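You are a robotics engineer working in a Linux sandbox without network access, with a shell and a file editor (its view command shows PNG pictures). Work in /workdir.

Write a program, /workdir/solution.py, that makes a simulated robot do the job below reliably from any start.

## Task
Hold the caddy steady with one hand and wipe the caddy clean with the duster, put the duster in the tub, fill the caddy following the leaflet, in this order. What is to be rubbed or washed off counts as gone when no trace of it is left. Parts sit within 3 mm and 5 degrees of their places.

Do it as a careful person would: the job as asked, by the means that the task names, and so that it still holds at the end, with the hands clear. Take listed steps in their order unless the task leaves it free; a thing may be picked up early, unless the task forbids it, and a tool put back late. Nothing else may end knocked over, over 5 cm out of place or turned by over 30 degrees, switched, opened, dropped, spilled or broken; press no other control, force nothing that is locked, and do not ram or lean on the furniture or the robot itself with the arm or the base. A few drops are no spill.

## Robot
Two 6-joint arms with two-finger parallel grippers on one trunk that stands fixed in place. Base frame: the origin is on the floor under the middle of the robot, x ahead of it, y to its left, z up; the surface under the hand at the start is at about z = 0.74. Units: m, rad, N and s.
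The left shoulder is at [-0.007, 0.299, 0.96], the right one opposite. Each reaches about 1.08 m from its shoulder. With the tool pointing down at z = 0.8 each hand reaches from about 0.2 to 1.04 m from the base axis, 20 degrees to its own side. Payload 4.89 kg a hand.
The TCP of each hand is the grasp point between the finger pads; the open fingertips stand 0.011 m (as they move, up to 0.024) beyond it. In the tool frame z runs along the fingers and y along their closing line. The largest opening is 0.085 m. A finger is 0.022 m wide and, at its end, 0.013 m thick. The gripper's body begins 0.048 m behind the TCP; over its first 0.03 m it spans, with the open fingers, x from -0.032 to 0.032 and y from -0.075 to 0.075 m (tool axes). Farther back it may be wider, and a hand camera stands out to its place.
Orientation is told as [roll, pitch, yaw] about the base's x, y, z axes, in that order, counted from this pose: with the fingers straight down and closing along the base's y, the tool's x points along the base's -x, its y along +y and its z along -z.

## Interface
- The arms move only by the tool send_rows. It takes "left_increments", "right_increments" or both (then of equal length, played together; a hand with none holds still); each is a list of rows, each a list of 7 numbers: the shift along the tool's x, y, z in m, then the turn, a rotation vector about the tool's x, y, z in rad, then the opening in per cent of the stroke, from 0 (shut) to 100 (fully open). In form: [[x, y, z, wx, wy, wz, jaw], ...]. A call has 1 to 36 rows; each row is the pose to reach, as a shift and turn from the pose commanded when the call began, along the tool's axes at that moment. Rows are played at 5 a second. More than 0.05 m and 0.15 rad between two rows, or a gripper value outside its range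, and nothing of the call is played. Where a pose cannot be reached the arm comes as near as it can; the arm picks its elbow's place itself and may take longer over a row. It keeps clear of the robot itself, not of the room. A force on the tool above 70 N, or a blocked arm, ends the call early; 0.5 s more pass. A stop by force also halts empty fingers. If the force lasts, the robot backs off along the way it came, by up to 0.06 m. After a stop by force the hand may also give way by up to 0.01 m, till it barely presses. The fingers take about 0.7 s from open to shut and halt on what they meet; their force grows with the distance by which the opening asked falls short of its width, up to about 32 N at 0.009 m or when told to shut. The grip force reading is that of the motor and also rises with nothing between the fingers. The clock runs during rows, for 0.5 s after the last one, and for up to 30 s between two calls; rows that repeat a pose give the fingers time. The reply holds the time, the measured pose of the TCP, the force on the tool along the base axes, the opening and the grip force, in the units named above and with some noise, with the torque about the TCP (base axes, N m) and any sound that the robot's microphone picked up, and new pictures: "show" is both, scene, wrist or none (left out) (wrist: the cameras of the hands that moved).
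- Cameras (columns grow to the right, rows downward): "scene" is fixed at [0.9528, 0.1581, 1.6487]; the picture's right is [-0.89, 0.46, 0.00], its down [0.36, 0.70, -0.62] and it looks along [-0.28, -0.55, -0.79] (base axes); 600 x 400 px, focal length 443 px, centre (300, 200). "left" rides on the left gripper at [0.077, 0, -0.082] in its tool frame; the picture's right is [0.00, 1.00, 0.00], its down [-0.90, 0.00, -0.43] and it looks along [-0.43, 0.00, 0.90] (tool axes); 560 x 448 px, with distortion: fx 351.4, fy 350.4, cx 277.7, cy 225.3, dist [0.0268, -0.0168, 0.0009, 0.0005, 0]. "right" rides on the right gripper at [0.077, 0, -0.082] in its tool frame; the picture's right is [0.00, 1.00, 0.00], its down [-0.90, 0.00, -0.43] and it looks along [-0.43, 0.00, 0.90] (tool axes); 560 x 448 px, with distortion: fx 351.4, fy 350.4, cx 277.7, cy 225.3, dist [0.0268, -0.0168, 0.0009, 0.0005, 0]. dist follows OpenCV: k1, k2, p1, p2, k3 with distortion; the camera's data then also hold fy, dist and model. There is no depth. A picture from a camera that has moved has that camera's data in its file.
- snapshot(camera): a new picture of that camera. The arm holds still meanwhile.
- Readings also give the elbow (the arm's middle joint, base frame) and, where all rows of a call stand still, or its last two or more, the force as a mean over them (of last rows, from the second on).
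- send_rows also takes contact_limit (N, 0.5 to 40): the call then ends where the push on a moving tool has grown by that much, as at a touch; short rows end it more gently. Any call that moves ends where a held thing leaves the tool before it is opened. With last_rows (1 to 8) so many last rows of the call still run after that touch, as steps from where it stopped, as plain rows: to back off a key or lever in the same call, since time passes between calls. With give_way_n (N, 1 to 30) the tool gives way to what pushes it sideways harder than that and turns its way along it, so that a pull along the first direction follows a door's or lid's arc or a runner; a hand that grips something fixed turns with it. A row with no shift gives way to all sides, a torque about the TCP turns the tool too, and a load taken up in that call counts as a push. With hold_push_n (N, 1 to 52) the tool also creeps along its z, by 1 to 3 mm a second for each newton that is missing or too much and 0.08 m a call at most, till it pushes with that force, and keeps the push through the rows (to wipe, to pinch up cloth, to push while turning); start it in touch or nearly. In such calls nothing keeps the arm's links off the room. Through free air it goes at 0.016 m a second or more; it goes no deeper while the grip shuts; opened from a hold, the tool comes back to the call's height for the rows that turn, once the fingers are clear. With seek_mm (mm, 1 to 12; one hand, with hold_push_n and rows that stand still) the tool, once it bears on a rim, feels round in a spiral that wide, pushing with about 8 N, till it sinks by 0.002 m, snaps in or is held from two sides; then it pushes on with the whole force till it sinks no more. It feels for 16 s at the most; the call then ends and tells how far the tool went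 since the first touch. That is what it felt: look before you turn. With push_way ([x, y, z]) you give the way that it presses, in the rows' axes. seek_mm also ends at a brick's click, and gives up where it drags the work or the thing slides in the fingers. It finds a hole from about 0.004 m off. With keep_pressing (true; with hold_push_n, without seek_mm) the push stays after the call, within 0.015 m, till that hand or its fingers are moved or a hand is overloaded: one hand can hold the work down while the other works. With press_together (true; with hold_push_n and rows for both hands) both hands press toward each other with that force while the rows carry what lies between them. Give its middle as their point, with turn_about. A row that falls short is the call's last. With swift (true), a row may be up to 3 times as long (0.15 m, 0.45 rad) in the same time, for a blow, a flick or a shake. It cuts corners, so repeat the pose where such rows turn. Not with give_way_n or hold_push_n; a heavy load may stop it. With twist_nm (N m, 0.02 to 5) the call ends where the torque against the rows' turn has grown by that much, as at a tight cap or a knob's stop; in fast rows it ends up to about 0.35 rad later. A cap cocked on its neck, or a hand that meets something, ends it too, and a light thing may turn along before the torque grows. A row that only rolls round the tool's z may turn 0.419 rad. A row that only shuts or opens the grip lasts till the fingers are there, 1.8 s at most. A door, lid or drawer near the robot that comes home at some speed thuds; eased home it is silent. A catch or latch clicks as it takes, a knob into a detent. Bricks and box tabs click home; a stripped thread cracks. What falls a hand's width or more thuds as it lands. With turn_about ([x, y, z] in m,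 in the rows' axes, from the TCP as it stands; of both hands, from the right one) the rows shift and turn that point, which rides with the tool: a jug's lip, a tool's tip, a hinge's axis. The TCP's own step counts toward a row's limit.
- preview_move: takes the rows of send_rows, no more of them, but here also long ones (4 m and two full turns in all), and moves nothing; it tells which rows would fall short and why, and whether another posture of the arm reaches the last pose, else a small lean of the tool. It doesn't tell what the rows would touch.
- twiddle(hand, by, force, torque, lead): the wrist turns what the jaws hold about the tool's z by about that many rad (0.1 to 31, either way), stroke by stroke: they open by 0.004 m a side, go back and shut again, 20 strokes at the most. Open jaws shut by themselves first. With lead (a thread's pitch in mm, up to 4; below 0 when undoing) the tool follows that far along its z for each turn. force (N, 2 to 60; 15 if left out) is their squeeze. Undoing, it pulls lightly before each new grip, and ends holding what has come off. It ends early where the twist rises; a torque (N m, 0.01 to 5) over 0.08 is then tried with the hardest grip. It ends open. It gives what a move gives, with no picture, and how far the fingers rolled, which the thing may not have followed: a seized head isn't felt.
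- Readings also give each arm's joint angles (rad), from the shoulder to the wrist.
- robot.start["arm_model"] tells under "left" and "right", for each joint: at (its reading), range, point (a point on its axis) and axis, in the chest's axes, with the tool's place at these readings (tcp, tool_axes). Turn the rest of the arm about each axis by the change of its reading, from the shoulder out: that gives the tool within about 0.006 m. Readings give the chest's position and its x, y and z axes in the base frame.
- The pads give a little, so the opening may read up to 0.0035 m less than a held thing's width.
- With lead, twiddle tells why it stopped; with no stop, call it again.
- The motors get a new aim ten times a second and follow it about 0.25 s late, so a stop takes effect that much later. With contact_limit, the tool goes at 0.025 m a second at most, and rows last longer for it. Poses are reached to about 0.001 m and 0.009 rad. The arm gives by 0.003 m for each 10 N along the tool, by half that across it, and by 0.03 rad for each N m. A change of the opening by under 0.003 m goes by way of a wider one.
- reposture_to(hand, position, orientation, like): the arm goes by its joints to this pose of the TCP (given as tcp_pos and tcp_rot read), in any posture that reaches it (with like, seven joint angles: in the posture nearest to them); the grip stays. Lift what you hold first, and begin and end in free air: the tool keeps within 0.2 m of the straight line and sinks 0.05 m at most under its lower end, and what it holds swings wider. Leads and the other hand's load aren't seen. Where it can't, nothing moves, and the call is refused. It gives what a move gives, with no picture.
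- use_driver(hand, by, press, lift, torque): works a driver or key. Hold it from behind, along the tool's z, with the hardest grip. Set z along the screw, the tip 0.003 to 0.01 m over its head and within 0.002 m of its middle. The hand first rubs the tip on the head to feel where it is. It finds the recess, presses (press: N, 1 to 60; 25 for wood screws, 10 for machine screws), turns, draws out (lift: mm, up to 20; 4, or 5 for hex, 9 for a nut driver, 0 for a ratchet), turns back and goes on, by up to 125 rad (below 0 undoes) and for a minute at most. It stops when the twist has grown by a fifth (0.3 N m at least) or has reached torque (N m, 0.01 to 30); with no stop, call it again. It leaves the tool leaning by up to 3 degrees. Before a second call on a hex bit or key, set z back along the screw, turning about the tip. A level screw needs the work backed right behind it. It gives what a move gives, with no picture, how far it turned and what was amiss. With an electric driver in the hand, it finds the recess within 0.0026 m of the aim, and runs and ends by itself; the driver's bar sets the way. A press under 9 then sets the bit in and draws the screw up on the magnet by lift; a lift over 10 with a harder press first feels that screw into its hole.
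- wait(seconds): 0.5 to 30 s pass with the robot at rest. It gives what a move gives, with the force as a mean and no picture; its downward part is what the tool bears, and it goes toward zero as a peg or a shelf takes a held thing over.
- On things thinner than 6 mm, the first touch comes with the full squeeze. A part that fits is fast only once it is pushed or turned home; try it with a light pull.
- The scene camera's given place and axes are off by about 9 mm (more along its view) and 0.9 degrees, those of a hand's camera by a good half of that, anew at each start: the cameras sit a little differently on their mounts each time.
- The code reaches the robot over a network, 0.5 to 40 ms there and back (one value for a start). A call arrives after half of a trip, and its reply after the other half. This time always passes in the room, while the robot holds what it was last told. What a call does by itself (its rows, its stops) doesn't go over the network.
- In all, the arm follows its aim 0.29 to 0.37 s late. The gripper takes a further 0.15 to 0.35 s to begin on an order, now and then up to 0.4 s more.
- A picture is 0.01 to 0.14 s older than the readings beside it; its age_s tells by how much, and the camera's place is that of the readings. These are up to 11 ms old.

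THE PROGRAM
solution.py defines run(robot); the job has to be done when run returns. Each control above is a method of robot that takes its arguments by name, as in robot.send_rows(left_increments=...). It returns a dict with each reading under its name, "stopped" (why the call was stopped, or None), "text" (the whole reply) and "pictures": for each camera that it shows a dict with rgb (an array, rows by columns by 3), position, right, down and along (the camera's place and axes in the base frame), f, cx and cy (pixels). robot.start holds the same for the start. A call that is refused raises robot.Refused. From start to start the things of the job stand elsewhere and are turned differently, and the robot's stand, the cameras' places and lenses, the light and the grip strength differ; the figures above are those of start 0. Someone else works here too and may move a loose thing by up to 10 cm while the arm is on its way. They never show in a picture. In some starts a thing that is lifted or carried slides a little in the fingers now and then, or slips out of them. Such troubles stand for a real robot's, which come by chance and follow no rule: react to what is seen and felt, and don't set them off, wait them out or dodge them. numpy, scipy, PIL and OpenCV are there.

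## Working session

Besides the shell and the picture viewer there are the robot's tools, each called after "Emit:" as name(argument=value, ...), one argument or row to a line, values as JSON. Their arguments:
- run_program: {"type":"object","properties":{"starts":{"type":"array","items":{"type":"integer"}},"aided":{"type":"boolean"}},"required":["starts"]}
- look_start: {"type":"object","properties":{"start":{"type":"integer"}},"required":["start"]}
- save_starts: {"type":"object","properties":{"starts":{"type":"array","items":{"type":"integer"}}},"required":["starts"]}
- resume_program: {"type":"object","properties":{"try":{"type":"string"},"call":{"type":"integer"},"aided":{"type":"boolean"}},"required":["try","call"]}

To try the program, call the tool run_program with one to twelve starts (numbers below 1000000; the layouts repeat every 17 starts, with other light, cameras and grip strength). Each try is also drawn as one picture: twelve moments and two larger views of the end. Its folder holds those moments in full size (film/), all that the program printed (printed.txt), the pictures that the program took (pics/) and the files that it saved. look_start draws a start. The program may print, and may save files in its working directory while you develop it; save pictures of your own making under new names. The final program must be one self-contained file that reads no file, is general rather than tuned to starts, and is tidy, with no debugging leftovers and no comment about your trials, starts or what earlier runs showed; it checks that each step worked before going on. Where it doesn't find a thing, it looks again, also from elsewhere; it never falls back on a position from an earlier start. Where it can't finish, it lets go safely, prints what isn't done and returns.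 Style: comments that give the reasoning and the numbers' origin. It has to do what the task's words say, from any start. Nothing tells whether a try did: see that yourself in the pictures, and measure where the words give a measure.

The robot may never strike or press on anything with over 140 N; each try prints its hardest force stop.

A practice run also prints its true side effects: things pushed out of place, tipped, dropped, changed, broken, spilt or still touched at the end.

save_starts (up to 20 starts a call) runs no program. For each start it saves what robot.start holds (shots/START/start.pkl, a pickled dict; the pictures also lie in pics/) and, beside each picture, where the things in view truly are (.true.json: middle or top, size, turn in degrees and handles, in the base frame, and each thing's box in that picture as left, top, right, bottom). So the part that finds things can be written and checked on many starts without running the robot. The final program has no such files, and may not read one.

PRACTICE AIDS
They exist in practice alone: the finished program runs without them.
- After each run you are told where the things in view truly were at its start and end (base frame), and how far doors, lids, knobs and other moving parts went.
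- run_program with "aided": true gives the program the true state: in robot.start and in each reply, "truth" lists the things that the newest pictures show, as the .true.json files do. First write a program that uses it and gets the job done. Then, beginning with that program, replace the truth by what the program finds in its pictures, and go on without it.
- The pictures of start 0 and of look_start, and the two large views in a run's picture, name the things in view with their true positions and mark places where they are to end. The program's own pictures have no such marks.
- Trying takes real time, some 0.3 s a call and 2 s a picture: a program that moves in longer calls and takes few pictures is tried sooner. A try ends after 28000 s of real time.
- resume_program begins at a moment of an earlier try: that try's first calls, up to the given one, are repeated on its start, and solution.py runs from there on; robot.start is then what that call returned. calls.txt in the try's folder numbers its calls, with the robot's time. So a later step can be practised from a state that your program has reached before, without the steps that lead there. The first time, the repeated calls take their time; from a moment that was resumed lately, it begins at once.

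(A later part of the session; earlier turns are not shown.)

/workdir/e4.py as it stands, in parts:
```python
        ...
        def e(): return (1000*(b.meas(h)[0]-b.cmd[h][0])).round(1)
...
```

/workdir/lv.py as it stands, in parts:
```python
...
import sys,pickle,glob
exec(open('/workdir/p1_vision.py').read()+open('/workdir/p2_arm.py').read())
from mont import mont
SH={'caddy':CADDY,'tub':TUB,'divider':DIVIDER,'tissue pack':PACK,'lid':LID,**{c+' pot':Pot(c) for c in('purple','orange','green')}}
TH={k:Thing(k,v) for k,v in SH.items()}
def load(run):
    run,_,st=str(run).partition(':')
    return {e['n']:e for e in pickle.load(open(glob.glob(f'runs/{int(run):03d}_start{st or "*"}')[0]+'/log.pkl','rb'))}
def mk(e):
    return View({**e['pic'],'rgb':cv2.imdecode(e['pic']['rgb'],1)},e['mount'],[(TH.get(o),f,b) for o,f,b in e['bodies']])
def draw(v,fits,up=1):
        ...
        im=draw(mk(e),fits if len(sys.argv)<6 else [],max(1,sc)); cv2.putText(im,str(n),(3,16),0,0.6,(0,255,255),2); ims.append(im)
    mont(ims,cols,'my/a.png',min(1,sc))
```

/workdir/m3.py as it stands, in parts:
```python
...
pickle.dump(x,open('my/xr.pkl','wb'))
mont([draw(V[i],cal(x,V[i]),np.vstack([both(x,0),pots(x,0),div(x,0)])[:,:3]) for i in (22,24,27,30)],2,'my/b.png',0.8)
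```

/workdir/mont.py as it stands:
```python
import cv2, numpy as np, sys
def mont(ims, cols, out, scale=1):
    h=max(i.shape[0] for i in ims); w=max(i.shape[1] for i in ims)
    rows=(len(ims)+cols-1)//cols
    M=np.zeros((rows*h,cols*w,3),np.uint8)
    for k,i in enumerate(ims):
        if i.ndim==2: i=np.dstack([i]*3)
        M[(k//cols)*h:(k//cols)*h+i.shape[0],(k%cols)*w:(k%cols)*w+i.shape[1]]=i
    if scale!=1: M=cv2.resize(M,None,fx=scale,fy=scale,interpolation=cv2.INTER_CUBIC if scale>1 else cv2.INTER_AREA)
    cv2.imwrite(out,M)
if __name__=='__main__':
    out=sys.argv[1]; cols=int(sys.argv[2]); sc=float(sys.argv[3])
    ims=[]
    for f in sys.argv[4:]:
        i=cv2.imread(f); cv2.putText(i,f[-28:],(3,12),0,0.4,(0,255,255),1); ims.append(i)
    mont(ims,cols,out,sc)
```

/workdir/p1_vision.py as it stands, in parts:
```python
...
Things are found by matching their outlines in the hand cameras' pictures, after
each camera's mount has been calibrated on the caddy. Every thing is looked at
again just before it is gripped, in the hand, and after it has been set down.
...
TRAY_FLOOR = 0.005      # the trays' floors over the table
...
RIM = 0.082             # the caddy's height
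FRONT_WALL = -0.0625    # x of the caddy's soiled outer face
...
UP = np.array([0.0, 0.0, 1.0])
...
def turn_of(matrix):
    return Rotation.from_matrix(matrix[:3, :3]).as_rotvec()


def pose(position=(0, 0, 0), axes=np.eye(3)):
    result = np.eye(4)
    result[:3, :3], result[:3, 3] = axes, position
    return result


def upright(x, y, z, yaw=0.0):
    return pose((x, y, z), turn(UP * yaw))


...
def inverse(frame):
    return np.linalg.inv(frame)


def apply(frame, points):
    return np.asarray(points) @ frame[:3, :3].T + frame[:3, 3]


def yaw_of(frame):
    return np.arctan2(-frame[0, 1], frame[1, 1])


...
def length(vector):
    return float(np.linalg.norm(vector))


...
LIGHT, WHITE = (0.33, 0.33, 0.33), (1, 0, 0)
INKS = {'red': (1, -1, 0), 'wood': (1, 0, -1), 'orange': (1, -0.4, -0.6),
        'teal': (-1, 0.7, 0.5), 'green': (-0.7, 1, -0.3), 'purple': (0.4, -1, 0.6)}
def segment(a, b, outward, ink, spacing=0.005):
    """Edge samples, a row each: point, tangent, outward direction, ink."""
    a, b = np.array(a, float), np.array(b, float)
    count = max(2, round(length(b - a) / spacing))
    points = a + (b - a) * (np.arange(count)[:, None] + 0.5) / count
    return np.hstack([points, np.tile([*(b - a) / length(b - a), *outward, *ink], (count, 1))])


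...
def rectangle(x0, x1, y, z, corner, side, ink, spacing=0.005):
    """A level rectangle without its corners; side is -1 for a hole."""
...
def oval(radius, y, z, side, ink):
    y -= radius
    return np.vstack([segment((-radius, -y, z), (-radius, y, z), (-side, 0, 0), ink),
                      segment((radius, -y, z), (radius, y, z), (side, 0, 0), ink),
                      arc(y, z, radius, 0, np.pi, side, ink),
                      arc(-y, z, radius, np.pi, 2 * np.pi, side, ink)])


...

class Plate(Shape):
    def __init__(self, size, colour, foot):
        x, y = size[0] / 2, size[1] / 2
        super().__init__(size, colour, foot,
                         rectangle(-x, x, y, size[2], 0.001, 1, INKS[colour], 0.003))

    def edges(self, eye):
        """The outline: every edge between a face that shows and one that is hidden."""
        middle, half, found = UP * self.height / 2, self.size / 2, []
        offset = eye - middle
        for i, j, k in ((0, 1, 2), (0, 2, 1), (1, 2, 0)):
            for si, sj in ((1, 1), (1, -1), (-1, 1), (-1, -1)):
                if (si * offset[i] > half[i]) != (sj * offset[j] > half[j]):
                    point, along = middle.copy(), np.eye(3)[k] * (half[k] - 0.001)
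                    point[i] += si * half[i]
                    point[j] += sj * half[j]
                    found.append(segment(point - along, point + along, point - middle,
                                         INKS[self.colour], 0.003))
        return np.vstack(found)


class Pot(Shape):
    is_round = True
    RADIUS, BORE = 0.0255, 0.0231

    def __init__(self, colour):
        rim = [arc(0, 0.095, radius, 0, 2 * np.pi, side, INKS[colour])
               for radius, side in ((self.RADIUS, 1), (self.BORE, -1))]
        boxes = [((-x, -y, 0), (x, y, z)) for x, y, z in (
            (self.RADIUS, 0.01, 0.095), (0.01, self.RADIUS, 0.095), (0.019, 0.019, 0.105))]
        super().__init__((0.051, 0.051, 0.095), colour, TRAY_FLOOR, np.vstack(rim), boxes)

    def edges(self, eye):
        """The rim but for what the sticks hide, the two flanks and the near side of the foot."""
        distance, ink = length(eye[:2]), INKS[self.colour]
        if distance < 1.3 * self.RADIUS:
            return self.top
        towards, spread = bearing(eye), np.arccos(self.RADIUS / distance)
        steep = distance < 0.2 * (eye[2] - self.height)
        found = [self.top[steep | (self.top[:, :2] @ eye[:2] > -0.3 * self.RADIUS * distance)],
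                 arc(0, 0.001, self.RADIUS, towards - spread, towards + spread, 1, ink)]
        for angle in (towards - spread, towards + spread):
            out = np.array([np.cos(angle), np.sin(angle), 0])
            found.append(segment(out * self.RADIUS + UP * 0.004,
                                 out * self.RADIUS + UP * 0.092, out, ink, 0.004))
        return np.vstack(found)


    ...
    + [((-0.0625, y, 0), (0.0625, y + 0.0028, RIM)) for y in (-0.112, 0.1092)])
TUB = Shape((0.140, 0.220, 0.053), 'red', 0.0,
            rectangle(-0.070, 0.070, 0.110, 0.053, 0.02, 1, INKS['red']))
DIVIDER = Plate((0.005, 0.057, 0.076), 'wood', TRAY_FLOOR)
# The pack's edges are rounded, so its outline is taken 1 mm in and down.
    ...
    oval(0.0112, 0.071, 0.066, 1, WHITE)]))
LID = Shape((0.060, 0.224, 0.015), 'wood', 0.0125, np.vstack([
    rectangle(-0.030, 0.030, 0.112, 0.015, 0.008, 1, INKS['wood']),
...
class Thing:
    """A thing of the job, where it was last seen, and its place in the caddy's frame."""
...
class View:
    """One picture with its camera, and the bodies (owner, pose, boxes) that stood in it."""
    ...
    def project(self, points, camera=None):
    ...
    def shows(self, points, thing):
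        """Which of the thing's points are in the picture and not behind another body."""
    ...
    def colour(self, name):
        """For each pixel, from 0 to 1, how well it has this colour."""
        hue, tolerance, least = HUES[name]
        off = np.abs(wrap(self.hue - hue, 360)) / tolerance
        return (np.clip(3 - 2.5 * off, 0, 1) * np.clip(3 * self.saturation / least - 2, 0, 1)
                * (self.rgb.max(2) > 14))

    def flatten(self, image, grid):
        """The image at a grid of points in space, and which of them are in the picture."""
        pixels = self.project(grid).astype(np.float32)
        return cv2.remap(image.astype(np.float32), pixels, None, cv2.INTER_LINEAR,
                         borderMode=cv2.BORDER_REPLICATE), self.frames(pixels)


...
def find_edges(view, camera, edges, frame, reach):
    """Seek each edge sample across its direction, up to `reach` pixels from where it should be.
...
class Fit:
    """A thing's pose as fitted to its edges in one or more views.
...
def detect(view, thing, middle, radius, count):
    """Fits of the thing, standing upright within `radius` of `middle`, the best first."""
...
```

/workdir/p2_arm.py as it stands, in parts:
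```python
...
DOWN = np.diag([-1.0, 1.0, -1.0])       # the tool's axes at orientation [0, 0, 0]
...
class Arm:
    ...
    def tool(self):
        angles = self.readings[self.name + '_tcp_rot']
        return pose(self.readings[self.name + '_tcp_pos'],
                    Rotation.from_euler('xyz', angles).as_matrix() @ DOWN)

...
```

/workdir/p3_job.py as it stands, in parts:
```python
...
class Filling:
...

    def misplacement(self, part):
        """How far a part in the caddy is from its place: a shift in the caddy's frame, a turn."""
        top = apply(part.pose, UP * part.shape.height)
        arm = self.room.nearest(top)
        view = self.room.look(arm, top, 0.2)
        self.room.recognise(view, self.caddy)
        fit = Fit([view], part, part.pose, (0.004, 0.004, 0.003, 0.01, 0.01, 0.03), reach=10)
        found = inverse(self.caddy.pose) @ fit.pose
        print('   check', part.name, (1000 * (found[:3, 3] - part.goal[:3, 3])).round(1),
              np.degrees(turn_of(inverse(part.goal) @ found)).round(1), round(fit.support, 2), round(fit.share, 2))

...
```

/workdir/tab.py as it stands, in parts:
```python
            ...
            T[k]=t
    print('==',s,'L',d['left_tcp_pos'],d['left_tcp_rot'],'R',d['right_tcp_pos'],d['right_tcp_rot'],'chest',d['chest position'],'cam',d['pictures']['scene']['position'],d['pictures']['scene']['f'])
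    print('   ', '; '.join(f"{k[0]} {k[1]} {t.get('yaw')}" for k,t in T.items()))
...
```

```bash
cd /workdir && python3 - <<'E'
s=open('p1_vision.py').read()
a=s.index("class Plate(Shape):"); b=s.index("class Pot(Shape):")
s=s[:a]+'''class Block(Shape):
    """A box with edges rounded by `radius`, and `marks` on its top."""

    def __init__(self, size, colour, foot, radius, marks=np.zeros((0, 12))):
        x, y, z = np.array(size) * (0.5, 0.5, 1) - 0.3 * radius
        self.radius, self.marks = radius, marks
        self.spacing = max(0.003, size[1] / 40)
        super().__init__(size, colour, foot, np.vstack([
            rectangle(-x, x, y, z, radius, 1, INKS[colour], self.spacing), marks]))

    def edges(self, eye):
        """The marks and the outline: where the line of sight grazes a rounded edge."""
        middle, core, found = UP * self.height / 2, self.size / 2 - self.radius, [self.marks]
        for i, j, k in ((0, 1, 2), (0, 2, 1), (1, 2, 0)):
            for signs in product((1, -1), repeat=2):
                axis, across = middle.copy(), np.zeros(3)
                axis[[i, j]] += core[[i, j]] * signs
                a, b = (eye - axis)[[i, j]] * signs
                if (a > self.radius) != (b > self.radius) and core[k] > 0.003:
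                    angle = np.arctan2(b, a) + np.sign(a - b) * np.arccos(
                        min(1, self.radius / np.hypot(a, b)))
                    across[[i, j]] = np.array([np.cos(angle), np.sin(angle)]) * signs
                    point, along = axis + self.radius * across, np.eye(3)[k] * (core[k] - 0.002)
                    found.append(segment(point - along, point + along, across,
                                         INKS[self.colour], self.spacing))
        return np.vstack(found)


'''+s[b:]
a=s.index("DIVIDER = Plate"); b=s.index("LID = Shape")
s=s[:a]+'''DIVIDER = Block((0.005, 0.0565, 0.076), 'wood', TRAY_FLOOR, 0.0005)
PACK = Block((0.051, 0.196, 0.066), 'teal', TRAY_FLOOR, 0.003, oval(0.0112, 0.071, 0.066, 1, WHITE))
'''+s[b:]
open('p1_vision.py','w').write(s)
E
cat > t5.py <<'E'
from lv import *
from scipy.optimize import minimize
L4=load('9:4'); L0=load('9:0'); L8=load('8')
def resid(v,th,P):
    ed=th.shape.edges((inverse(P)@v.camera)[:3,3]); sh=v.shows(apply(P,ed[:,:3]),th)
    px,nm,f=find_edges(v,v.camera,ed,P,3)
    r=((px-v.project(apply(P,ed[:,:3])))*nm).sum(1)
    dist=np.linalg.norm(apply(P,ed[:,:3])-v.camera[:3,3],axis=1)
    return ed,sh,f&sh,r*dist/351*1000
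import sys
name=sys.argv[1]
views={'tissue pack':[(L4,7),(L4,22),(L4,23),(L4,24),(L0,7),(L0,31),(L0,32),(L0,33),(L0,34)],
 'divider':[(L4,7),(L4,14),(L4,15),(L4,16),(L4,17),(L4,18),(L4,19),(L0,11),(L0,12),(L0,13),(L0,14),(L0,15),(L0,26),(L0,27),(L0,28),(L0,29),(L0,30)]}[name]
ims=[]
for L,n in views:
    v=mk(L[n]); th=TH[name]
    fits=[f for f in L[n]['fits'] if f[0]==name]; f=max(fits,key=lambda f:f[4]); P=f[3]; who=f[1]
    if who=='sight':
        P=f[2]; tool=None
        rd=L[n]['read']; h='left' if length(np.array(rd['left_tcp_pos'])-P[:3,3])<0.15 else 'right'
        tool=pose(rd[h+'_tcp_pos'],Rotation.from_euler('xyz',rd[h+'_tcp_rot']).as_matrix()@DOWN)
        fit=Fit([v],th,P,(0.005,0.0005,0.005,0.003,0.08,0.01),tool@pose(UP*0.012),reach=10)
    else:
        z=0.7435 if who=='misplacement' else 0.745
        fit=Fit([v],th,upright(*P[:2,3],z,yaw_of(P)),(0.01,0.01,0,0,0,0.1))
    ed,sh,ok,r=resid(v,th,fit.pose)
    key=[tuple(np.round(e[[0,1,2]]*(np.abs(e[3:6])<0.5)*1000).astype(int).tolist()) if (e[9:]!=WHITE).any() else 'oval' for e in ed]
    D=inverse(P)@fit.pose
    print(n,who,(fit.pose[:3,3]*1000).round(1),(D[:3,3]*1000).round(1),np.degrees(turn_of(D)).round(1),'sup %.2f col %.2f'%(fit.support,fit.colour),end=' | ')
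    for k in dict.fromkeys(key):
        m=np.array([q==k for q in key])
        if (m&sh).sum()>2: print(k,'%d/%d'%((m&ok).sum(),(m&sh).sum()),'%.2f'%np.median(r[m&ok]) if (m&ok).any() else '',end='; ')
    print()
    ims.append(draw(v,[(name,fit.pose,(0,255,0))]))
mont(ims,3 if len(ims)<10 else 5,'my/a.png',1 if len(ims)<10 else 0.7)
E
python3 t5.py 'tissue pack'; python3 t5.py divider
```

```text
7 detect [777.5 -35.4 745. ] [ 0.2 -0.5  0. ] [0.  0.  0.1] sup 0.61 col 1.00 | oval 72/72 0.13; (23, 98, 0) 11/11 -0.10; (-25, -95, 0) 10/11 -1.64; (25, 0, 64) 28/28 -0.82; (-25, 0, 3) 31/38 -0.98; (0, 98, 3) 8/8 -1.39; (0, -97, 65) 7/7 -1.40; 
22 recognise [750.5 -21.8 745. ] [-0.   0.1  0. ] [ 0.  0. -0.] sup 0.62 col 1.00 | oval 72/72 0.13; (-25, 96, 0) 10/11 -1.45; (-25, -96, 0) 9/11 -0.56; (25, 0, 64) 38/38 -0.30; (-25, 0, 3) 37/38 0.30; (0, 98, 64) 8/8 -0.86; (0, -98, 64) 8/8 -0.67; 
23 recognise [750.2 -21.3 745. ] [ 0. -0.  0.] [0.  0.  0.2] sup 0.68 col 0.93 | oval 72/72 0.13; (25, 0, 64) 29/37 -0.27; (-25, 0, 63) 37/37 -0.44; (0, -97, 65) 8/8 -1.09; 
24 sight [788.4 245.9 860.5] [ 0.4 -0.6 -1.5] [-0.4  0.1 -0.3] sup 0.56 col 0.74 | oval 57/58 0.21; (25, 0, 64) 17/23 -0.12; (-25, 0, 64) 23/23 -0.03; 
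7 detect [ 524.6 -574.3  745. ] [0.2 0.2 0. ] [0.  0.  0.1] sup 0.77 col 0.95 | oval 72/72 0.13; (-25, 97, 0) 9/11 -0.03; (-24, -97, 0) 11/11 -0.78; (25, 0, 64) 38/38 -0.57; (-25, 0, 2) 38/38 -0.65; (0, 98, 64) 8/8 -0.62; (0, -98, 64) 8/8 -0.40; 
31 recognise [ 524.1 -574.7  745. ] [-0. -0.  0.] [ 0.   0.  -0.2] sup 0.82 col 0.93 | oval 72/72 0.16; (25, 0, 64) 34/38 -0.14; (-25, 0, 64) 36/38 -0.58; (0, 97, 65) 8/8 -0.32; 
32 sight [ 732.8 -359.   863.1] [-0.2  2.2  0.2] [1.9 0.  0.2] sup 0.56 col 0.68 | oval 54/54 0.10; (25, 0, 64) 16/22 -0.19; (-25, 0, 64) 16/23 -0.04; 
33 sight [ 731.9 -359.8  830.9] [ 0.1  0.8 -1. ] [0.6 0.  0.1] sup 0.57 col 0.67 | oval 54/54 0.09; (25, 0, 64) 19/22 -0.07; (-25, 0, 64) 18/23 -0.10; 
34 misplacement [ 731.6 -361.9  743.5] [-0.2 -0.   0.2] [-0.1  0.2  0.2] sup 0.83 col 0.89 | oval 72/72 0.24; (-25, 95, 0) 6/6 0.02; (-25, -96, 0) 11/11 -0.06; (25, 0, 64) 25/26 0.32; (-25, 0, 3) 5/5 -0.15; (0, 97, 65) 7/7 -0.39; (0, -98, 64) 8/8 -0.57; 
7 detect [953.4   8.8 745. ] [-3.6  1.   4.6] [0.  0.  0.2] sup 0.81 col 0.97 | (2, 28, 0) 23/24 -0.17; (-2, -28, 0) 24/24 -0.10; (2, 0, 76) 17/17 -0.02; (-2, 0, 0) 8/17 0.26; 
14 recognise [953.7 -77.7 745. ] [-1.1  0.   1.5] [ 0.  0. -0.] sup 0.79 col 1.00 | (-2, 28, 0) 24/24 0.08; (-2, -28, 0) 24/24 0.08; (2, 0, 76) 17/17 0.04; (-2, 0, 0) 4/17 0.00; 
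15 sight [733.6 202.3 864.4] [-1.5 -0.5  1.4] [ 0.   0.2 -0.2] sup 1.00 col 0.95 | (-2, 28, 0) 17/17 -0.01; (-2, -28, 0) 17/17 -0.01; (2, 0, 76) 17/17 0.00; (-2, 0, 0) 17/17 0.02; 
16 sight [732.7 203.8 832.6] [-1.1  0.   1.5] [ 0.  -0.4 -0. ] sup 1.00 col 0.95 | (-2, 28, 0) 17/17 -0.00; (-2, -28, 0) 16/16 -0.01; (2, 0, 76) 17/17 0.00; (-2, 0, 0) 17/17 0.01; 
17 misplacement [730.7 201.2 743.5] [ 2.4 -0.3  1.1] [ 0.1 -2.6 -6. ] sup 0.00 col 0.74 | (2, -28, 0) 11/24 1.12; (2, 0, 0) 16/16 -0.75; (-2, 0, 76) 11/17 -0.17; 
18 recognise [953.    8.3 745. ] [-1.8  0.7  3. ] [ 0.   0.  -0.1] sup 0.83 col 1.00 | (2, 28, 0) 24/24 0.07; (-2, -28, 0) 24/24 0.04; (2, 0, 76) 17/17 0.01; (-2, 0, 0) 6/12 -1.51; 
19 recognise [952.6   8.5 745. ] [-1.7  0.7  2.9] [ 0.   0.  -0.2] sup 0.83 col 1.00 | (2, 28, 0) 24/24 -0.02; (-2, -28, 0) 24/24 0.05; (2, 0, 76) 17/17 0.01; (-2, 0, 0) 4/12 -0.03; 
11 recognise [ 684.8 -674.9  745. ] [-0.7 -0.2  3.1] [0.  0.  0.3] sup 0.77 col 1.00 | (-2, 28, 0) 24/24 0.06; (-2, -28, 0) 24/24 0.02; (2, 0, 76) 17/17 -0.01; (-2, 0, 0) 17/17 -1.42; 
12 recognise [ 684.  -674.2  745. ] [-1.5 -0.   3.1] [0. 0. 0.] sup 0.87 col 1.00 | (-2, 28, 0) 24/24 0.01; (-2, -28, 0) 24/24 0.01; (2, 0, 76) 17/17 -0.07; (-2, 0, 0) 16/17 -0.45; 
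13 sight [ 659.8 -348.6  865.4] [-1.4  0.1  3. ] [ 0.  -0.1 -0.1] sup 1.00 col 0.74 | (-2, 28, 0) 17/17 0.00; (-2, -28, 0) 17/17 -0.00; (2, 0, 76) 17/17 -0.01; (-2, 0, 0) 17/17 0.00; 
14 sight [ 659.6 -347.3  834.1] [-1.4  0.   1.3] [-0.  -0.2  0.1] sup 1.00 col 0.77 | (-2, 28, 0) 17/17 0.00; (-2, -28, 0) 17/17 0.00; (2, 0, 76) 17/17 0.00; (-2, 0, 0) 17/17 -0.01; 
15 misplacement [ 658.1 -346.7  743.5] [-0.2  1.7  0.3] [-0.   0.2 -0. ] sup 1.00 col 1.00 | (-2, -28, 0) 24/24 0.00; (2, 0, 76) 17/17 -0.03; (-2, 0, 0) 16/16 -0.11; 
26 detect [ 622.4 -734.2  745. ] [-1.  -0.   3.9] [0. 0. 0.] sup 0.75 col 1.00 | (-2, 28, 0) 24/24 -0.04; (-2, -28, 0) 24/24 -0.02; (2, 0, 76) 17/17 -0.04; (-2, 0, 0) 17/17 -2.27; 
27 recognise [ 622.  -733.9  745. ] [-2.  -0.1  3.9] [0. 0. 0.] sup 0.84 col 1.00 | (-2, 28, 0) 24/24 0.05; (-2, -28, 0) 24/24 0.08; (2, 0, 76) 17/17 0.02; (-2, 0, 0) 13/17 -0.58; 
28 sight [ 706.7 -293.8  866.3] [-2.5 -0.3  3.6] [-0.  -0.1  0.2] sup 1.00 col 0.80 | (-2, 28, 0) 16/16 0.00; (-2, -28, 0) 16/16 0.00; (2, 0, 76) 17/17 -0.01; (-2, 0, 0) 17/17 0.00; 
29 sight [ 706.6 -293.1  833.9] [-1.   0.1  1.7] [ 0.  -0.2 -0. ] sup 1.00 col 0.80 | (-2, 28, 0) 16/16 0.00; (-2, -28, 0) 16/16 -0.01; (2, 0, 76) 17/17 -0.01; (-2, 0, 0) 17/17 0.01; 
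30 misplacement [ 704.9 -291.1  743.5] [-0.3  2.5  0.5] [-0.   0.3  0. ] sup 1.00 col 1.00 | (-2, -28, 0) 24/24 0.00; (2, 0, 76) 17/17 -0.08; (-2, 0, 0) 16/16 -0.18; 
```

```bash
cd /workdir && cat > t6.py <<'E'
from lv import *
from scipy.optimize import minimize
L4=load('9:4'); L0=load('9:0')
name='tissue pack'; th=TH[name]
items=[]
for L,n in [(L4,7),(L4,22),(L4,23),(L4,24),(L0,7),(L0,31),(L0,32),(L0,33),(L0,34)]:
    v=mk(L[n]); f=max([f for f in L[n]['fits'] if f[0]==name],key=lambda f:f[4]); P=f[3]; tool=None
    if f[1]=='sight':
        P=f[2] if n!=33 else None; rd=L[n]['read']; h='left' if L is L4 else 'right'
        tool=pose(rd[h+'_tcp_pos'],Rotation.from_euler('xyz',rd[h+'_tcp_rot']).as_matrix()@DOWN)
        if P is None: P=tool@hold
        hold=inverse(tool)@P
    else: P=upright(*P[:2,3],0.7435 if f[1]=='misplacement' else 0.745,yaw_of(P))
    items.append((v,P,tool,n))
def cost(p,show=False):
    w,l,r,orad,ol,oz=p/1000
    th.shape=Block((w,l,0.066),'teal',TRAY_FLOOR,r,oval(orad,ol,oz,1,WHITE)); c=0
    for v,P,tool,n in items:
        fit=Fit([v],th,P,(0.005,0.001,0.005,0,0.08,0.01),tool@pose(UP*0.012),reach=10) if tool is not None else Fit([v],th,P,(0.01,0.01,0,0,0,0.1),reach=4)
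        Q=fit.pose; ed=th.shape.edges((inverse(Q)@v.camera)[:3,3]); sh=v.shows(apply(Q,ed[:,:3]),th)
        px,nm,f=find_edges(v,v.camera,ed,Q,3)
        rr=((px-v.project(apply(Q,ed[:,:3])))*nm).sum(1); rr[~f]=3
        c+=np.log1p((rr[sh]/0.7)**2).mean()
        D=inverse(P)@Q
        if show: print(n,(D[:3,3]*1000).round(1),np.degrees(turn_of(D)).round(1),'%.2f'%fit.support)
    return c
p=np.array([51,196,3,11.2,71,66.]); best=cost(p,True); print(best)
for it,st in enumerate((1,1,.5,.5,.25)):
    for i,d in enumerate((.4,.8,1,.15,.3,.4)):
        for s in (1,-1):
            while True:
                q=p.copy(); q[i]+=s*d*st; c=cost(q)
                if c<best-1e-3: p,best=q,c
                else: break
    print(p,best,flush=True)
cost(p,True)
E
time python3 t6.py
```

```text
7 [ 0.2 -0.5  0. ] [0.  0.  0.1] 0.60
22 [-0.   0.1  0. ] [ 0.  0. -0.] 0.59
23 [ 0. -0.  0.] [0.  0.  0.2] 0.68
24 [ 0.5 -0.7 -1.5] [-0.4  0.  -0.3] 0.56
7 [0.2 0.2 0. ] [0.  0.  0.1] 0.77
31 [-0. -0.  0.] [ 0.   0.  -0.2] 0.82
32 [-0.2  2.2  0.2] [ 1.9 -0.   0.2] 0.56
33 [-0.1  2.2 -0.4] [ 1.9 -0.   0.3] 0.57
34 [-0.2 -0.   0. ] [0.  0.  0.2] 0.85
7.1549549017057545
[ 49.8  195.2    4.    11.35  71.3   66.  ] 4.3868088184014065
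[ 50.2 195.2   4.   11.5  71.3  66. ] 4.280222134972243
[ 50.4  195.6    4.    11.5   71.15  66.  ] 4.2403783113499784
[ 50.4   195.6     4.     11.425  71.15   66.2  ] 4.187679812068853
[ 50.3   195.6     4.     11.425  71.15   66.2  ] 4.12002448582677
7 [ 0.2 -0.2  0. ] [0. 0. 0.] 0.80
22 [ 0.1 -0.   0. ] [ 0.  0. -0.] 0.78
23 [0. 0. 0.] [ 0.  0. -0.] 0.92
24 [ 0.2 -1.2 -0.5] [-0.8  0.  -0.2] 0.75
7 [0.1 0.1 0. ] [0.  0.  0.1] 0.84
31 [0.  0.3 0. ] [0. 0. 0.] 0.95
32 [-0.3 -1.2 -1.2] [-1.1 -0.   0.2] 0.75
33 [-0.3 -1.5 -2. ] [-1.3 -0.   0.2] 0.72
34 [-0.4 -0.1  0. ] [0.  0.  0.1] 0.87
real	1m0.404s
user	1m0.291s
sys	0m0.300s
```

```bash
cd /workdir && cat > t7.py <<'E'
from lv import *
ims=[]
def wall(v,C,x=FRONT_WALL):
    y,z=np.meshgrid(np.arange(0.112,-0.112,-0.0004),np.arange(0.082,0,-0.0004))
    g=apply(C,np.dstack([np.full_like(y,x),y,z])); im,ok=v.flatten(v.rgb,g)
    return np.clip(im*170/np.median(im),0,255).astype(np.uint8)[:,:,::-1].copy()
for run,ns,cal in (('9:4',(2,3,10),{2:6,3:6,10:13}),('9:0',(2,3),{2:6,3:6}),('8',(3,9),{})):
    L=load(run)
    for n in ns:
        v=mk(L[n]); f=max([f for f in L[n]['fits'] if f[0]=='caddy'],key=lambda f:f[4])
        ims.append(wall(v,f[3])); cv2.putText(ims[-1],f'{run} {n}',(3,14),0,.5,(0,0,255),1)
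ims.append(draw(mk(load('9:0')[3]),[])); 
mont(ims[:-1],2,'my/a.png',1); cv2.imwrite('my/b.png',np.hstack([ims[-1],draw(mk(load('9:4')[3]),[])]))
E
python3 t7.py
```

```text
(no output)
```

View /workdir/my/a.png

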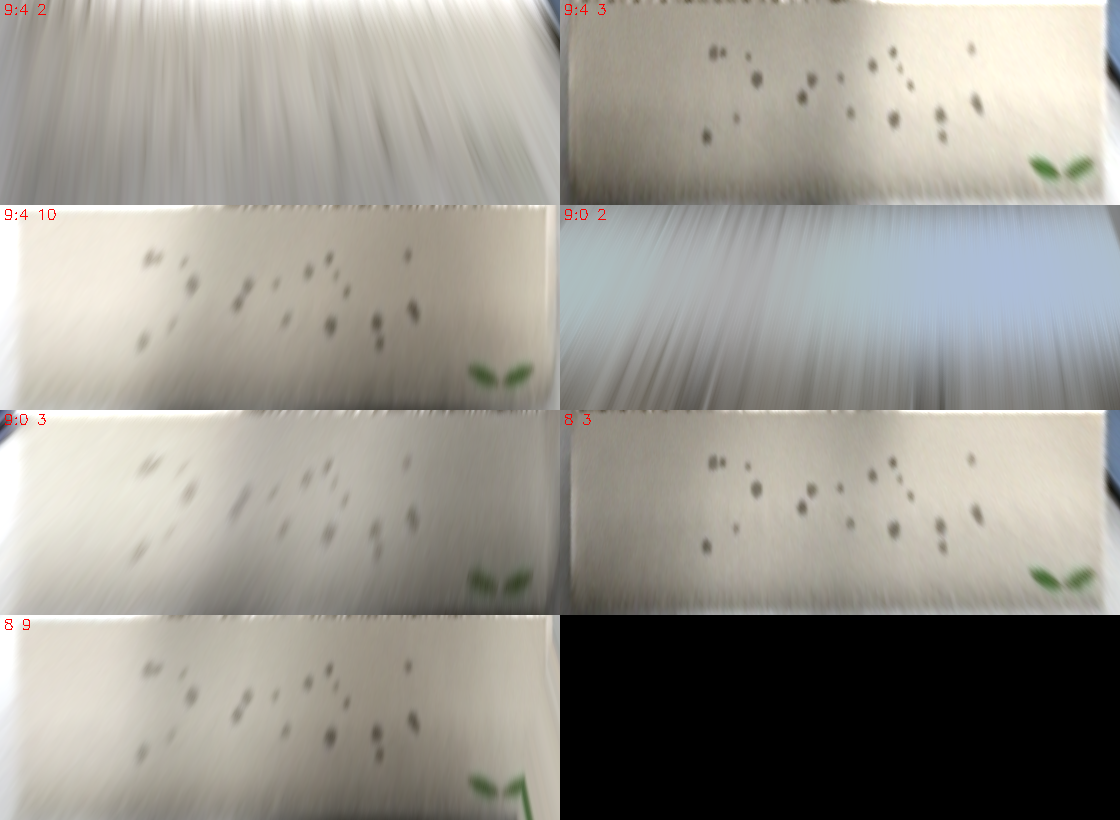

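View /workdir/my/b.png

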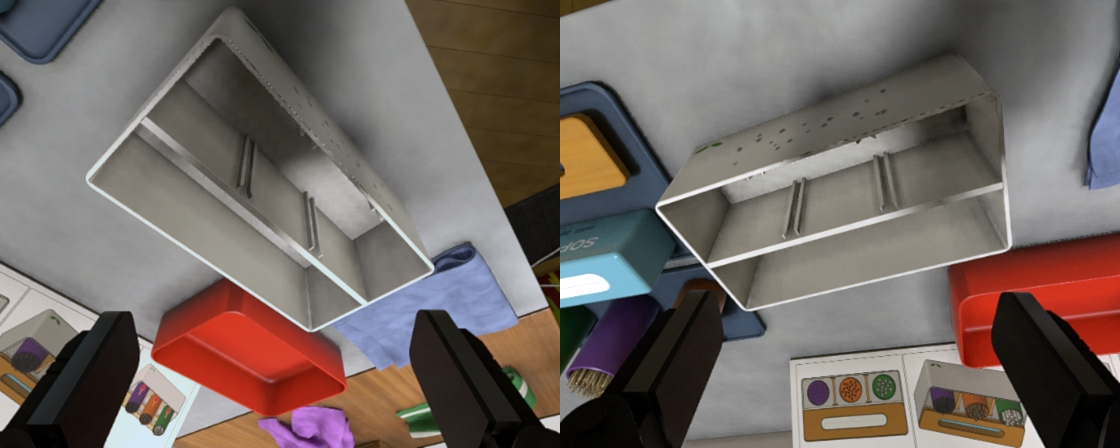

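```bash
cd /workdir && cat > t8.py <<'E'
from lv import *
ims=[]
def top(v,C):
    y,x=np.meshgrid(np.arange(0.116,-0.116,-0.0004),np.arange(0.067,-0.067,-0.0004))
    g=apply(C,np.dstack([x,y,np.full_like(y,RIM)])); im,ok=v.flatten(v.rgb,g)
    return np.clip(im*150/v.grey,0,255).astype(np.uint8)[:,:,::-1].copy()
for run,ns in (('9:4',(2,3,4,5,6,10)),('9:0',(2,3,6))):
    L=load(run)
    for n in ns:
        v=mk(L[n]); f=max([f for f in L[n]['fits'] if f[0]=='caddy' and f[1]!='calibrate'],key=lambda f:f[4])
        ims.append(top(v,f[3])); cv2.putText(ims[-1],f'{run} {n}',(30,34),0,.5,(0,0,255),1)
mont(ims,3,'my/a.png',1)
E
python3 t8.py
```

```text
(no output)
```

View /workdir/my/a.png

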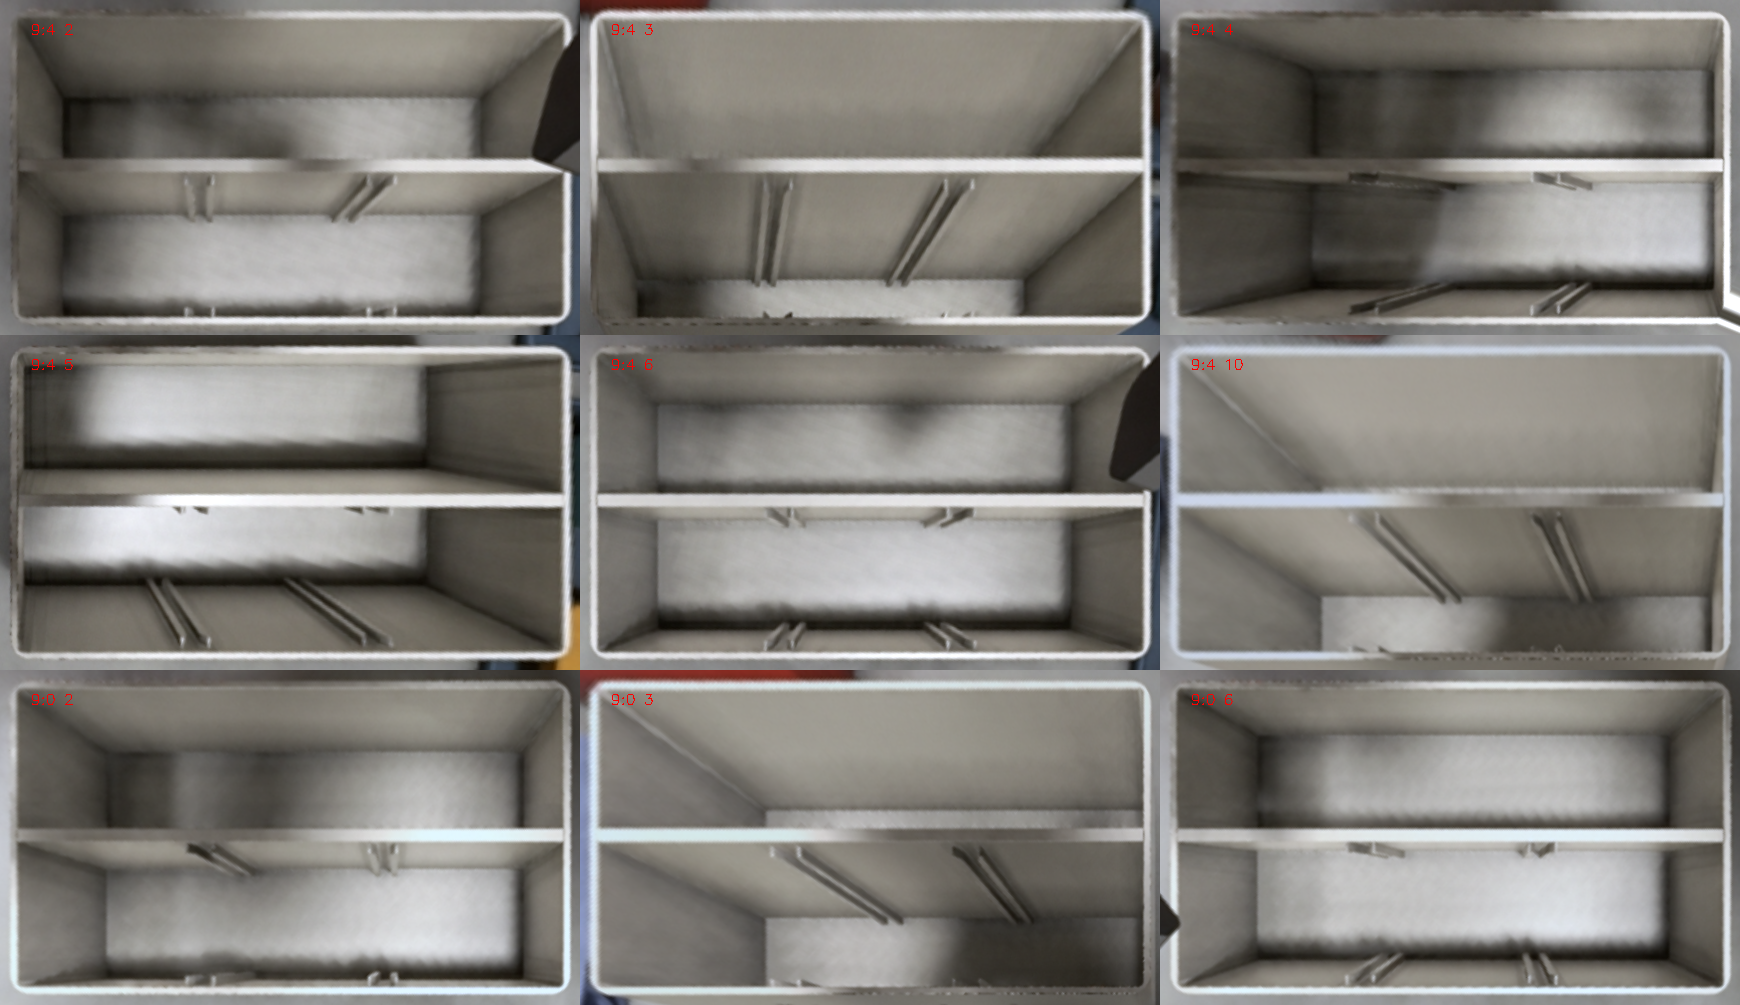

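```bash
cd /workdir && cat > t9.py <<'E'
from lv import *
L0=load('9:0'); L4=load('9:4')
D=pickle.load(open('runs/004_start4/D.pkl','rb'))
import json
tr={t['name']:t for t in json.load(open('shots/0/pics/000_scene.true.json'))['things']}
print(tr.get('duster tub'))
vs=[(View(D[17]['pic'],L4[7]['mount']),upright(.959,.438,.74,0))]
t=tr['duster tub']
for n in (3,4,5,6): vs.append((mk({**L0[n],'mount':L0[7]['mount'],'bodies':[(o,L0[7]['bodies'][0][1] if o=='caddy' else f,b) for o,f,b in L0[n]['bodies'] if o in(None,'caddy')]}),upright(*t['top'][:2],.74,np.radians(t['yaw']+90))))
ims=[]
for v,P in vs:
    y,x=np.meshgrid(np.arange(0.13,-0.13,-0.0005),np.arange(0.09,-0.09,-0.0005))
    im,ok=v.flatten(v.rgb,apply(P,np.dstack([x,y,np.full_like(y,0.053)])))
    im=np.clip(im*150/v.grey,0,255).astype(np.uint8)[:,:,::-1].copy()
    cv2.rectangle(im,(40,40),(480,320),(0,255,0),1); ims.append(im)
ims.append(draw(vs[0][0],[]))
mont(ims,3,'my/a.png',1)
E
python3 t9.py
```

```text
{'name': 'duster tub', 'top': [0.96, -0.336, 0.744], 'size': [0.214, 0.134], 'yaw': -134.0}
```

View /workdir/my/a.png

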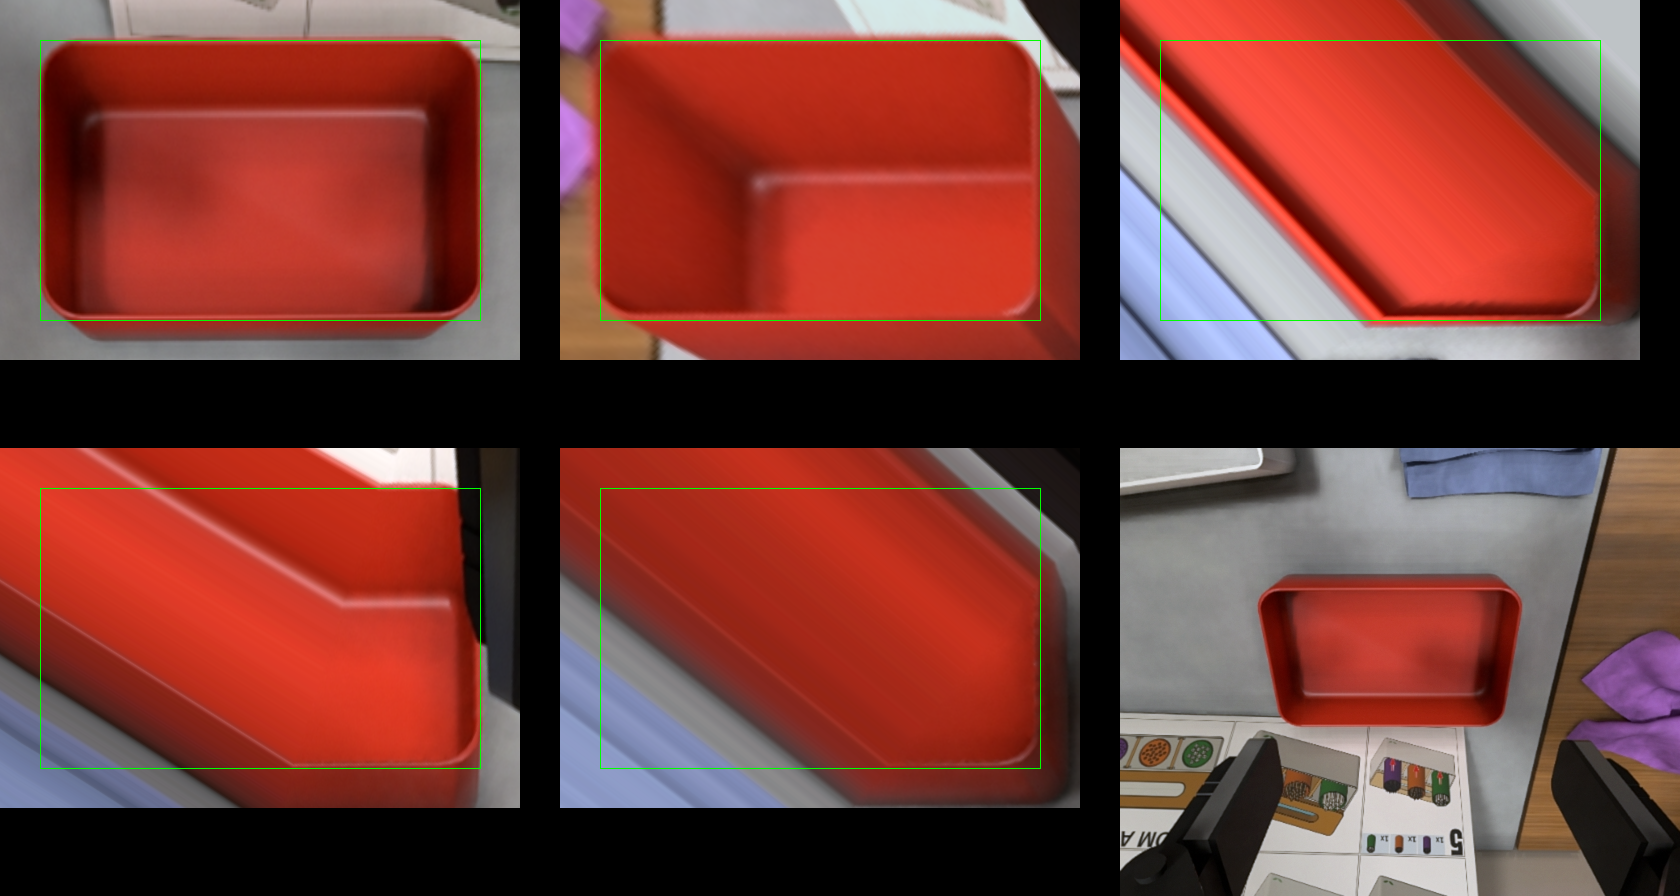

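```bash
cd /workdir && python3 - <<'E'
s=open('p1_vision.py').read()
a=s.index("class Block(Shape):"); b=s.index("class Pot(Shape):")
s=s[:a]+'''class Block(Shape):
    """A box whose level and upright edges are rounded by `radii`, with `marks` on its top."""

    def __init__(self, size, colour, foot, radii, marks=np.zeros((0, 12)), stand=0.0):
        x, y, z = np.array(size) * (0.5, 0.5, 1) - 0.3 * radii[0]
        self.radii, self.marks, self.stand = radii, marks, stand
        self.spacing = max(0.003, size[1] / 40)
        super().__init__(size, colour, foot, np.vstack([
            rectangle(-x, x, y, z, radii[1], 1, INKS[colour], self.spacing), marks]))

    def edges(self, eye):
        """The marks and the outline: where the line of sight grazes a rounded edge."""
        found = [self.marks]
        for plane, k in (([1, 2], 0), ([0, 2], 1), ([0, 1], 2)):
            radius, corner = self.radii[::-1] if k == 2 else self.radii
            along = np.eye(3)[k] * (self.size[k] / 2 - corner - 0.002)
            for signs in product((1, -1), repeat=2):
                axis, outward = UP * self.height / 2, np.zeros(3)
                axis[plane] += (self.size[plane] / 2 - radius) * signs
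                a, b = (eye - axis)[plane] * signs
                if (a > radius) != (b > radius) and along[k] > 0.002:
                    angle = np.arctan2(b, a) + np.sign(a - b) * np.arccos(radius / np.hypot(a, b))
                    outward[plane] = np.array([np.cos(angle), np.sin(angle)]) * signs
                    point = axis + radius * outward
                    found.append(segment(point - along, point + along, outward,
                                         INKS[self.colour], self.spacing))
        found = np.vstack(found)
        # A stand hides the foot this far to either side of the middle.
        return found[(found[:, 2] > 0.002) | (np.abs(found[:, 1]) >= self.stand)]


'''+s[b:]
a=s.index("TUB = Shape"); b=s.index("LID = Shape")
s=s[:a]+'''TUB = Block((0.140, 0.220, 0.053), 'red', 0.0, (0.002, 0.020))
DIVIDER = Block((0.005, 0.0565, 0.076), 'wood', TRAY_FLOOR, (0.0005, 0.0005), stand=0.019)
PACK = Block((0.0505, 0.1956, 0.066), 'teal', TRAY_FLOOR, (0.004, 0.004),
             oval(0.0114, 0.0711, 0.0662, 1, WHITE))
'''+s[b:]
open('p1_vision.py','w').write(s)
E
cat t2.py; cat > t10.py <<'E'
from lv import *
import json
ims=[]
for s in range(17):
    st=pickle.load(open(f'shots/{s}/start.pkl','rb')); v=View(st['pictures']['scene'])
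    tr={t['name']:t for t in json.load(open(f'shots/{s}/pics/000_scene.true.json'))['things']}
    f=detect(v,Thing('tub',TUB),(0.7,0),0.8,2)
    print(s,tr['duster tub']['top'] if 'duster tub' in tr else None,[((g.pose[:3,3]).round(3).tolist(),round(g.worth,2)) for g in f], tr.get('duster',{}).get('centre'))
    m=v.colour('blue'); b=v.rgb.mean(2)/v.grey
    im=draw(v,[('tub',f[0].pose,(0,255,0))]); im[(m>0.5)&(b>0.6)]=(255,255,0); ims.append(im)
mont(ims,4,'my/a.png',0.75)
E
python3 t10.py
```

```text
from lv import *
import time,cProfile
L=load(7)
c=TH['caddy']
for n in (2,3,4,5,7,8,27):
    v=mk(L[n]); t=time.time()
    gs=candidates(v,CADDY,TABLE,np.array([0.75,0.25]),0.14,3); t1=time.time()
    out=[]
    for g in gs:
        g=upright(*g[:3,3],wrap(yaw_of(g),np.pi))
        f=Fit([v],c,g,(0.01,0.01,0.005,0.01,0.01,0.1),reach=10)
        out.append(f'{(f.pose[:3,3]*1000).round(1)} {f.support:.2f}')
    print(n,out,'%.2f %.2f'%(t1-t,time.time()-t1))
v=mk(L[1])
cProfile.run("detect(v,c,np.array([0.7,0]),0.8)",'/tmp/p')
import pstats; pstats.Stats('/tmp/p').sort_stats('tottime').print_stats(8)
0 [0.96, -0.336, 0.744] [([0.962, -0.334, 0.726], np.float64(1.0)), ([0.989, -0.303, 0.728], np.float64(0.0))] [0.883, -0.141, 0.747]
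1 [0.923, 0.45, 0.744] [([0.921, 0.471, 0.734], np.float64(0.95)), ([0.919, 0.465, 0.738], np.float64(0.88))] [0.724, 0.524, 0.747]
2 [0.922, 0.483, 0.744] [([0.914, 0.49, 0.736], np.float64(0.79)), ([0.912, 0.487, 0.739], np.float64(0.78))] [0.724, 0.524, 0.747]
3 [0.91, 0.463, 0.744] [([0.913, 0.436, 0.73], np.float64(0.71)), ([0.91, 0.429, 0.734], np.float64(0.65))] [0.724, 0.524, 0.747]
4 [0.959, 0.438, 0.744] [([0.943, 0.453, 0.727], np.float64(1.0)), ([0.942, 0.503, 0.729], np.float64(0.0))] [0.724, 0.524, 0.747]
5 [0.906, 0.471, 0.744] [([0.924, 0.468, 0.734], np.float64(0.9)), ([0.922, 0.466, 0.737], np.float64(0.9))] [0.724, 0.524, 0.747]
6 [0.92, 0.448, 0.744] [([0.913, 0.442, 0.732], np.float64(1.0)), ([0.911, 0.493, 0.737], np.float64(0.27))] [0.724, 0.524, 0.747]
7 [0.915, 0.483, 0.744] [([0.911, 0.484, 0.732], np.float64(0.74)), ([0.91, 0.48, 0.736], np.float64(0.74))] [0.724, 0.524, 0.747]
8 [0.911, 0.448, 0.744] [([0.907, 0.429, 0.725], np.float64(0.93)), ([0.907, 0.429, 0.726], np.float64(0.91))] [0.724, 0.524, 0.747]
9 [0.975, -0.316, 0.744] [([0.989, -0.345, 0.744], np.float64(1.0)), ([1.018, -0.316, 0.738], np.float64(0.0))] [0.883, -0.141, 0.747]
10 [0.914, 0.464, 0.744] [([0.909, 0.491, 0.74], np.float64(0.93)), ([0.905, 0.484, 0.747], np.float64(0.91))] [0.724, 0.524, 0.747]
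11 [0.92, 0.455, 0.744] [([0.919, 0.454, 0.736], np.float64(1.0)), ([0.92, 0.5, 0.734], np.float64(0.0))] [0.724, 0.524, 0.747]
12 [0.923, 0.452, 0.744] [([0.931, 0.452, 0.727], np.float64(1.0)), ([0.93, 0.452, 0.728], np.float64(1.0))] [0.724, 0.524, 0.747]
13 [0.903, 0.461, 0.744] [([0.896, 0.446, 0.731], np.float64(0.74)), ([0.894, 0.442, 0.735], np.float64(0.72))] [0.724, 0.524, 0.747]
14 [0.917, 0.484, 0.744] [([0.905, 0.509, 0.738], np.float64(0.96)), ([0.906, 0.51, 0.737], np.float64(0.96))] [0.724, 0.524, 0.747]
15 [0.908, 0.443, 0.744] [([0.902, 0.447, 0.733], np.float64(0.81)), ([0.899, 0.443, 0.737], np.float64(0.74))] [0.724, 0.524, 0.747]
16 [0.978, -0.329, 0.744] [([0.999, -0.341, 0.736], np.float64(0.91)), ([0.999, -0.341, 0.735], np.float64(0.91))] [0.883, -0.141, 0.747]
```

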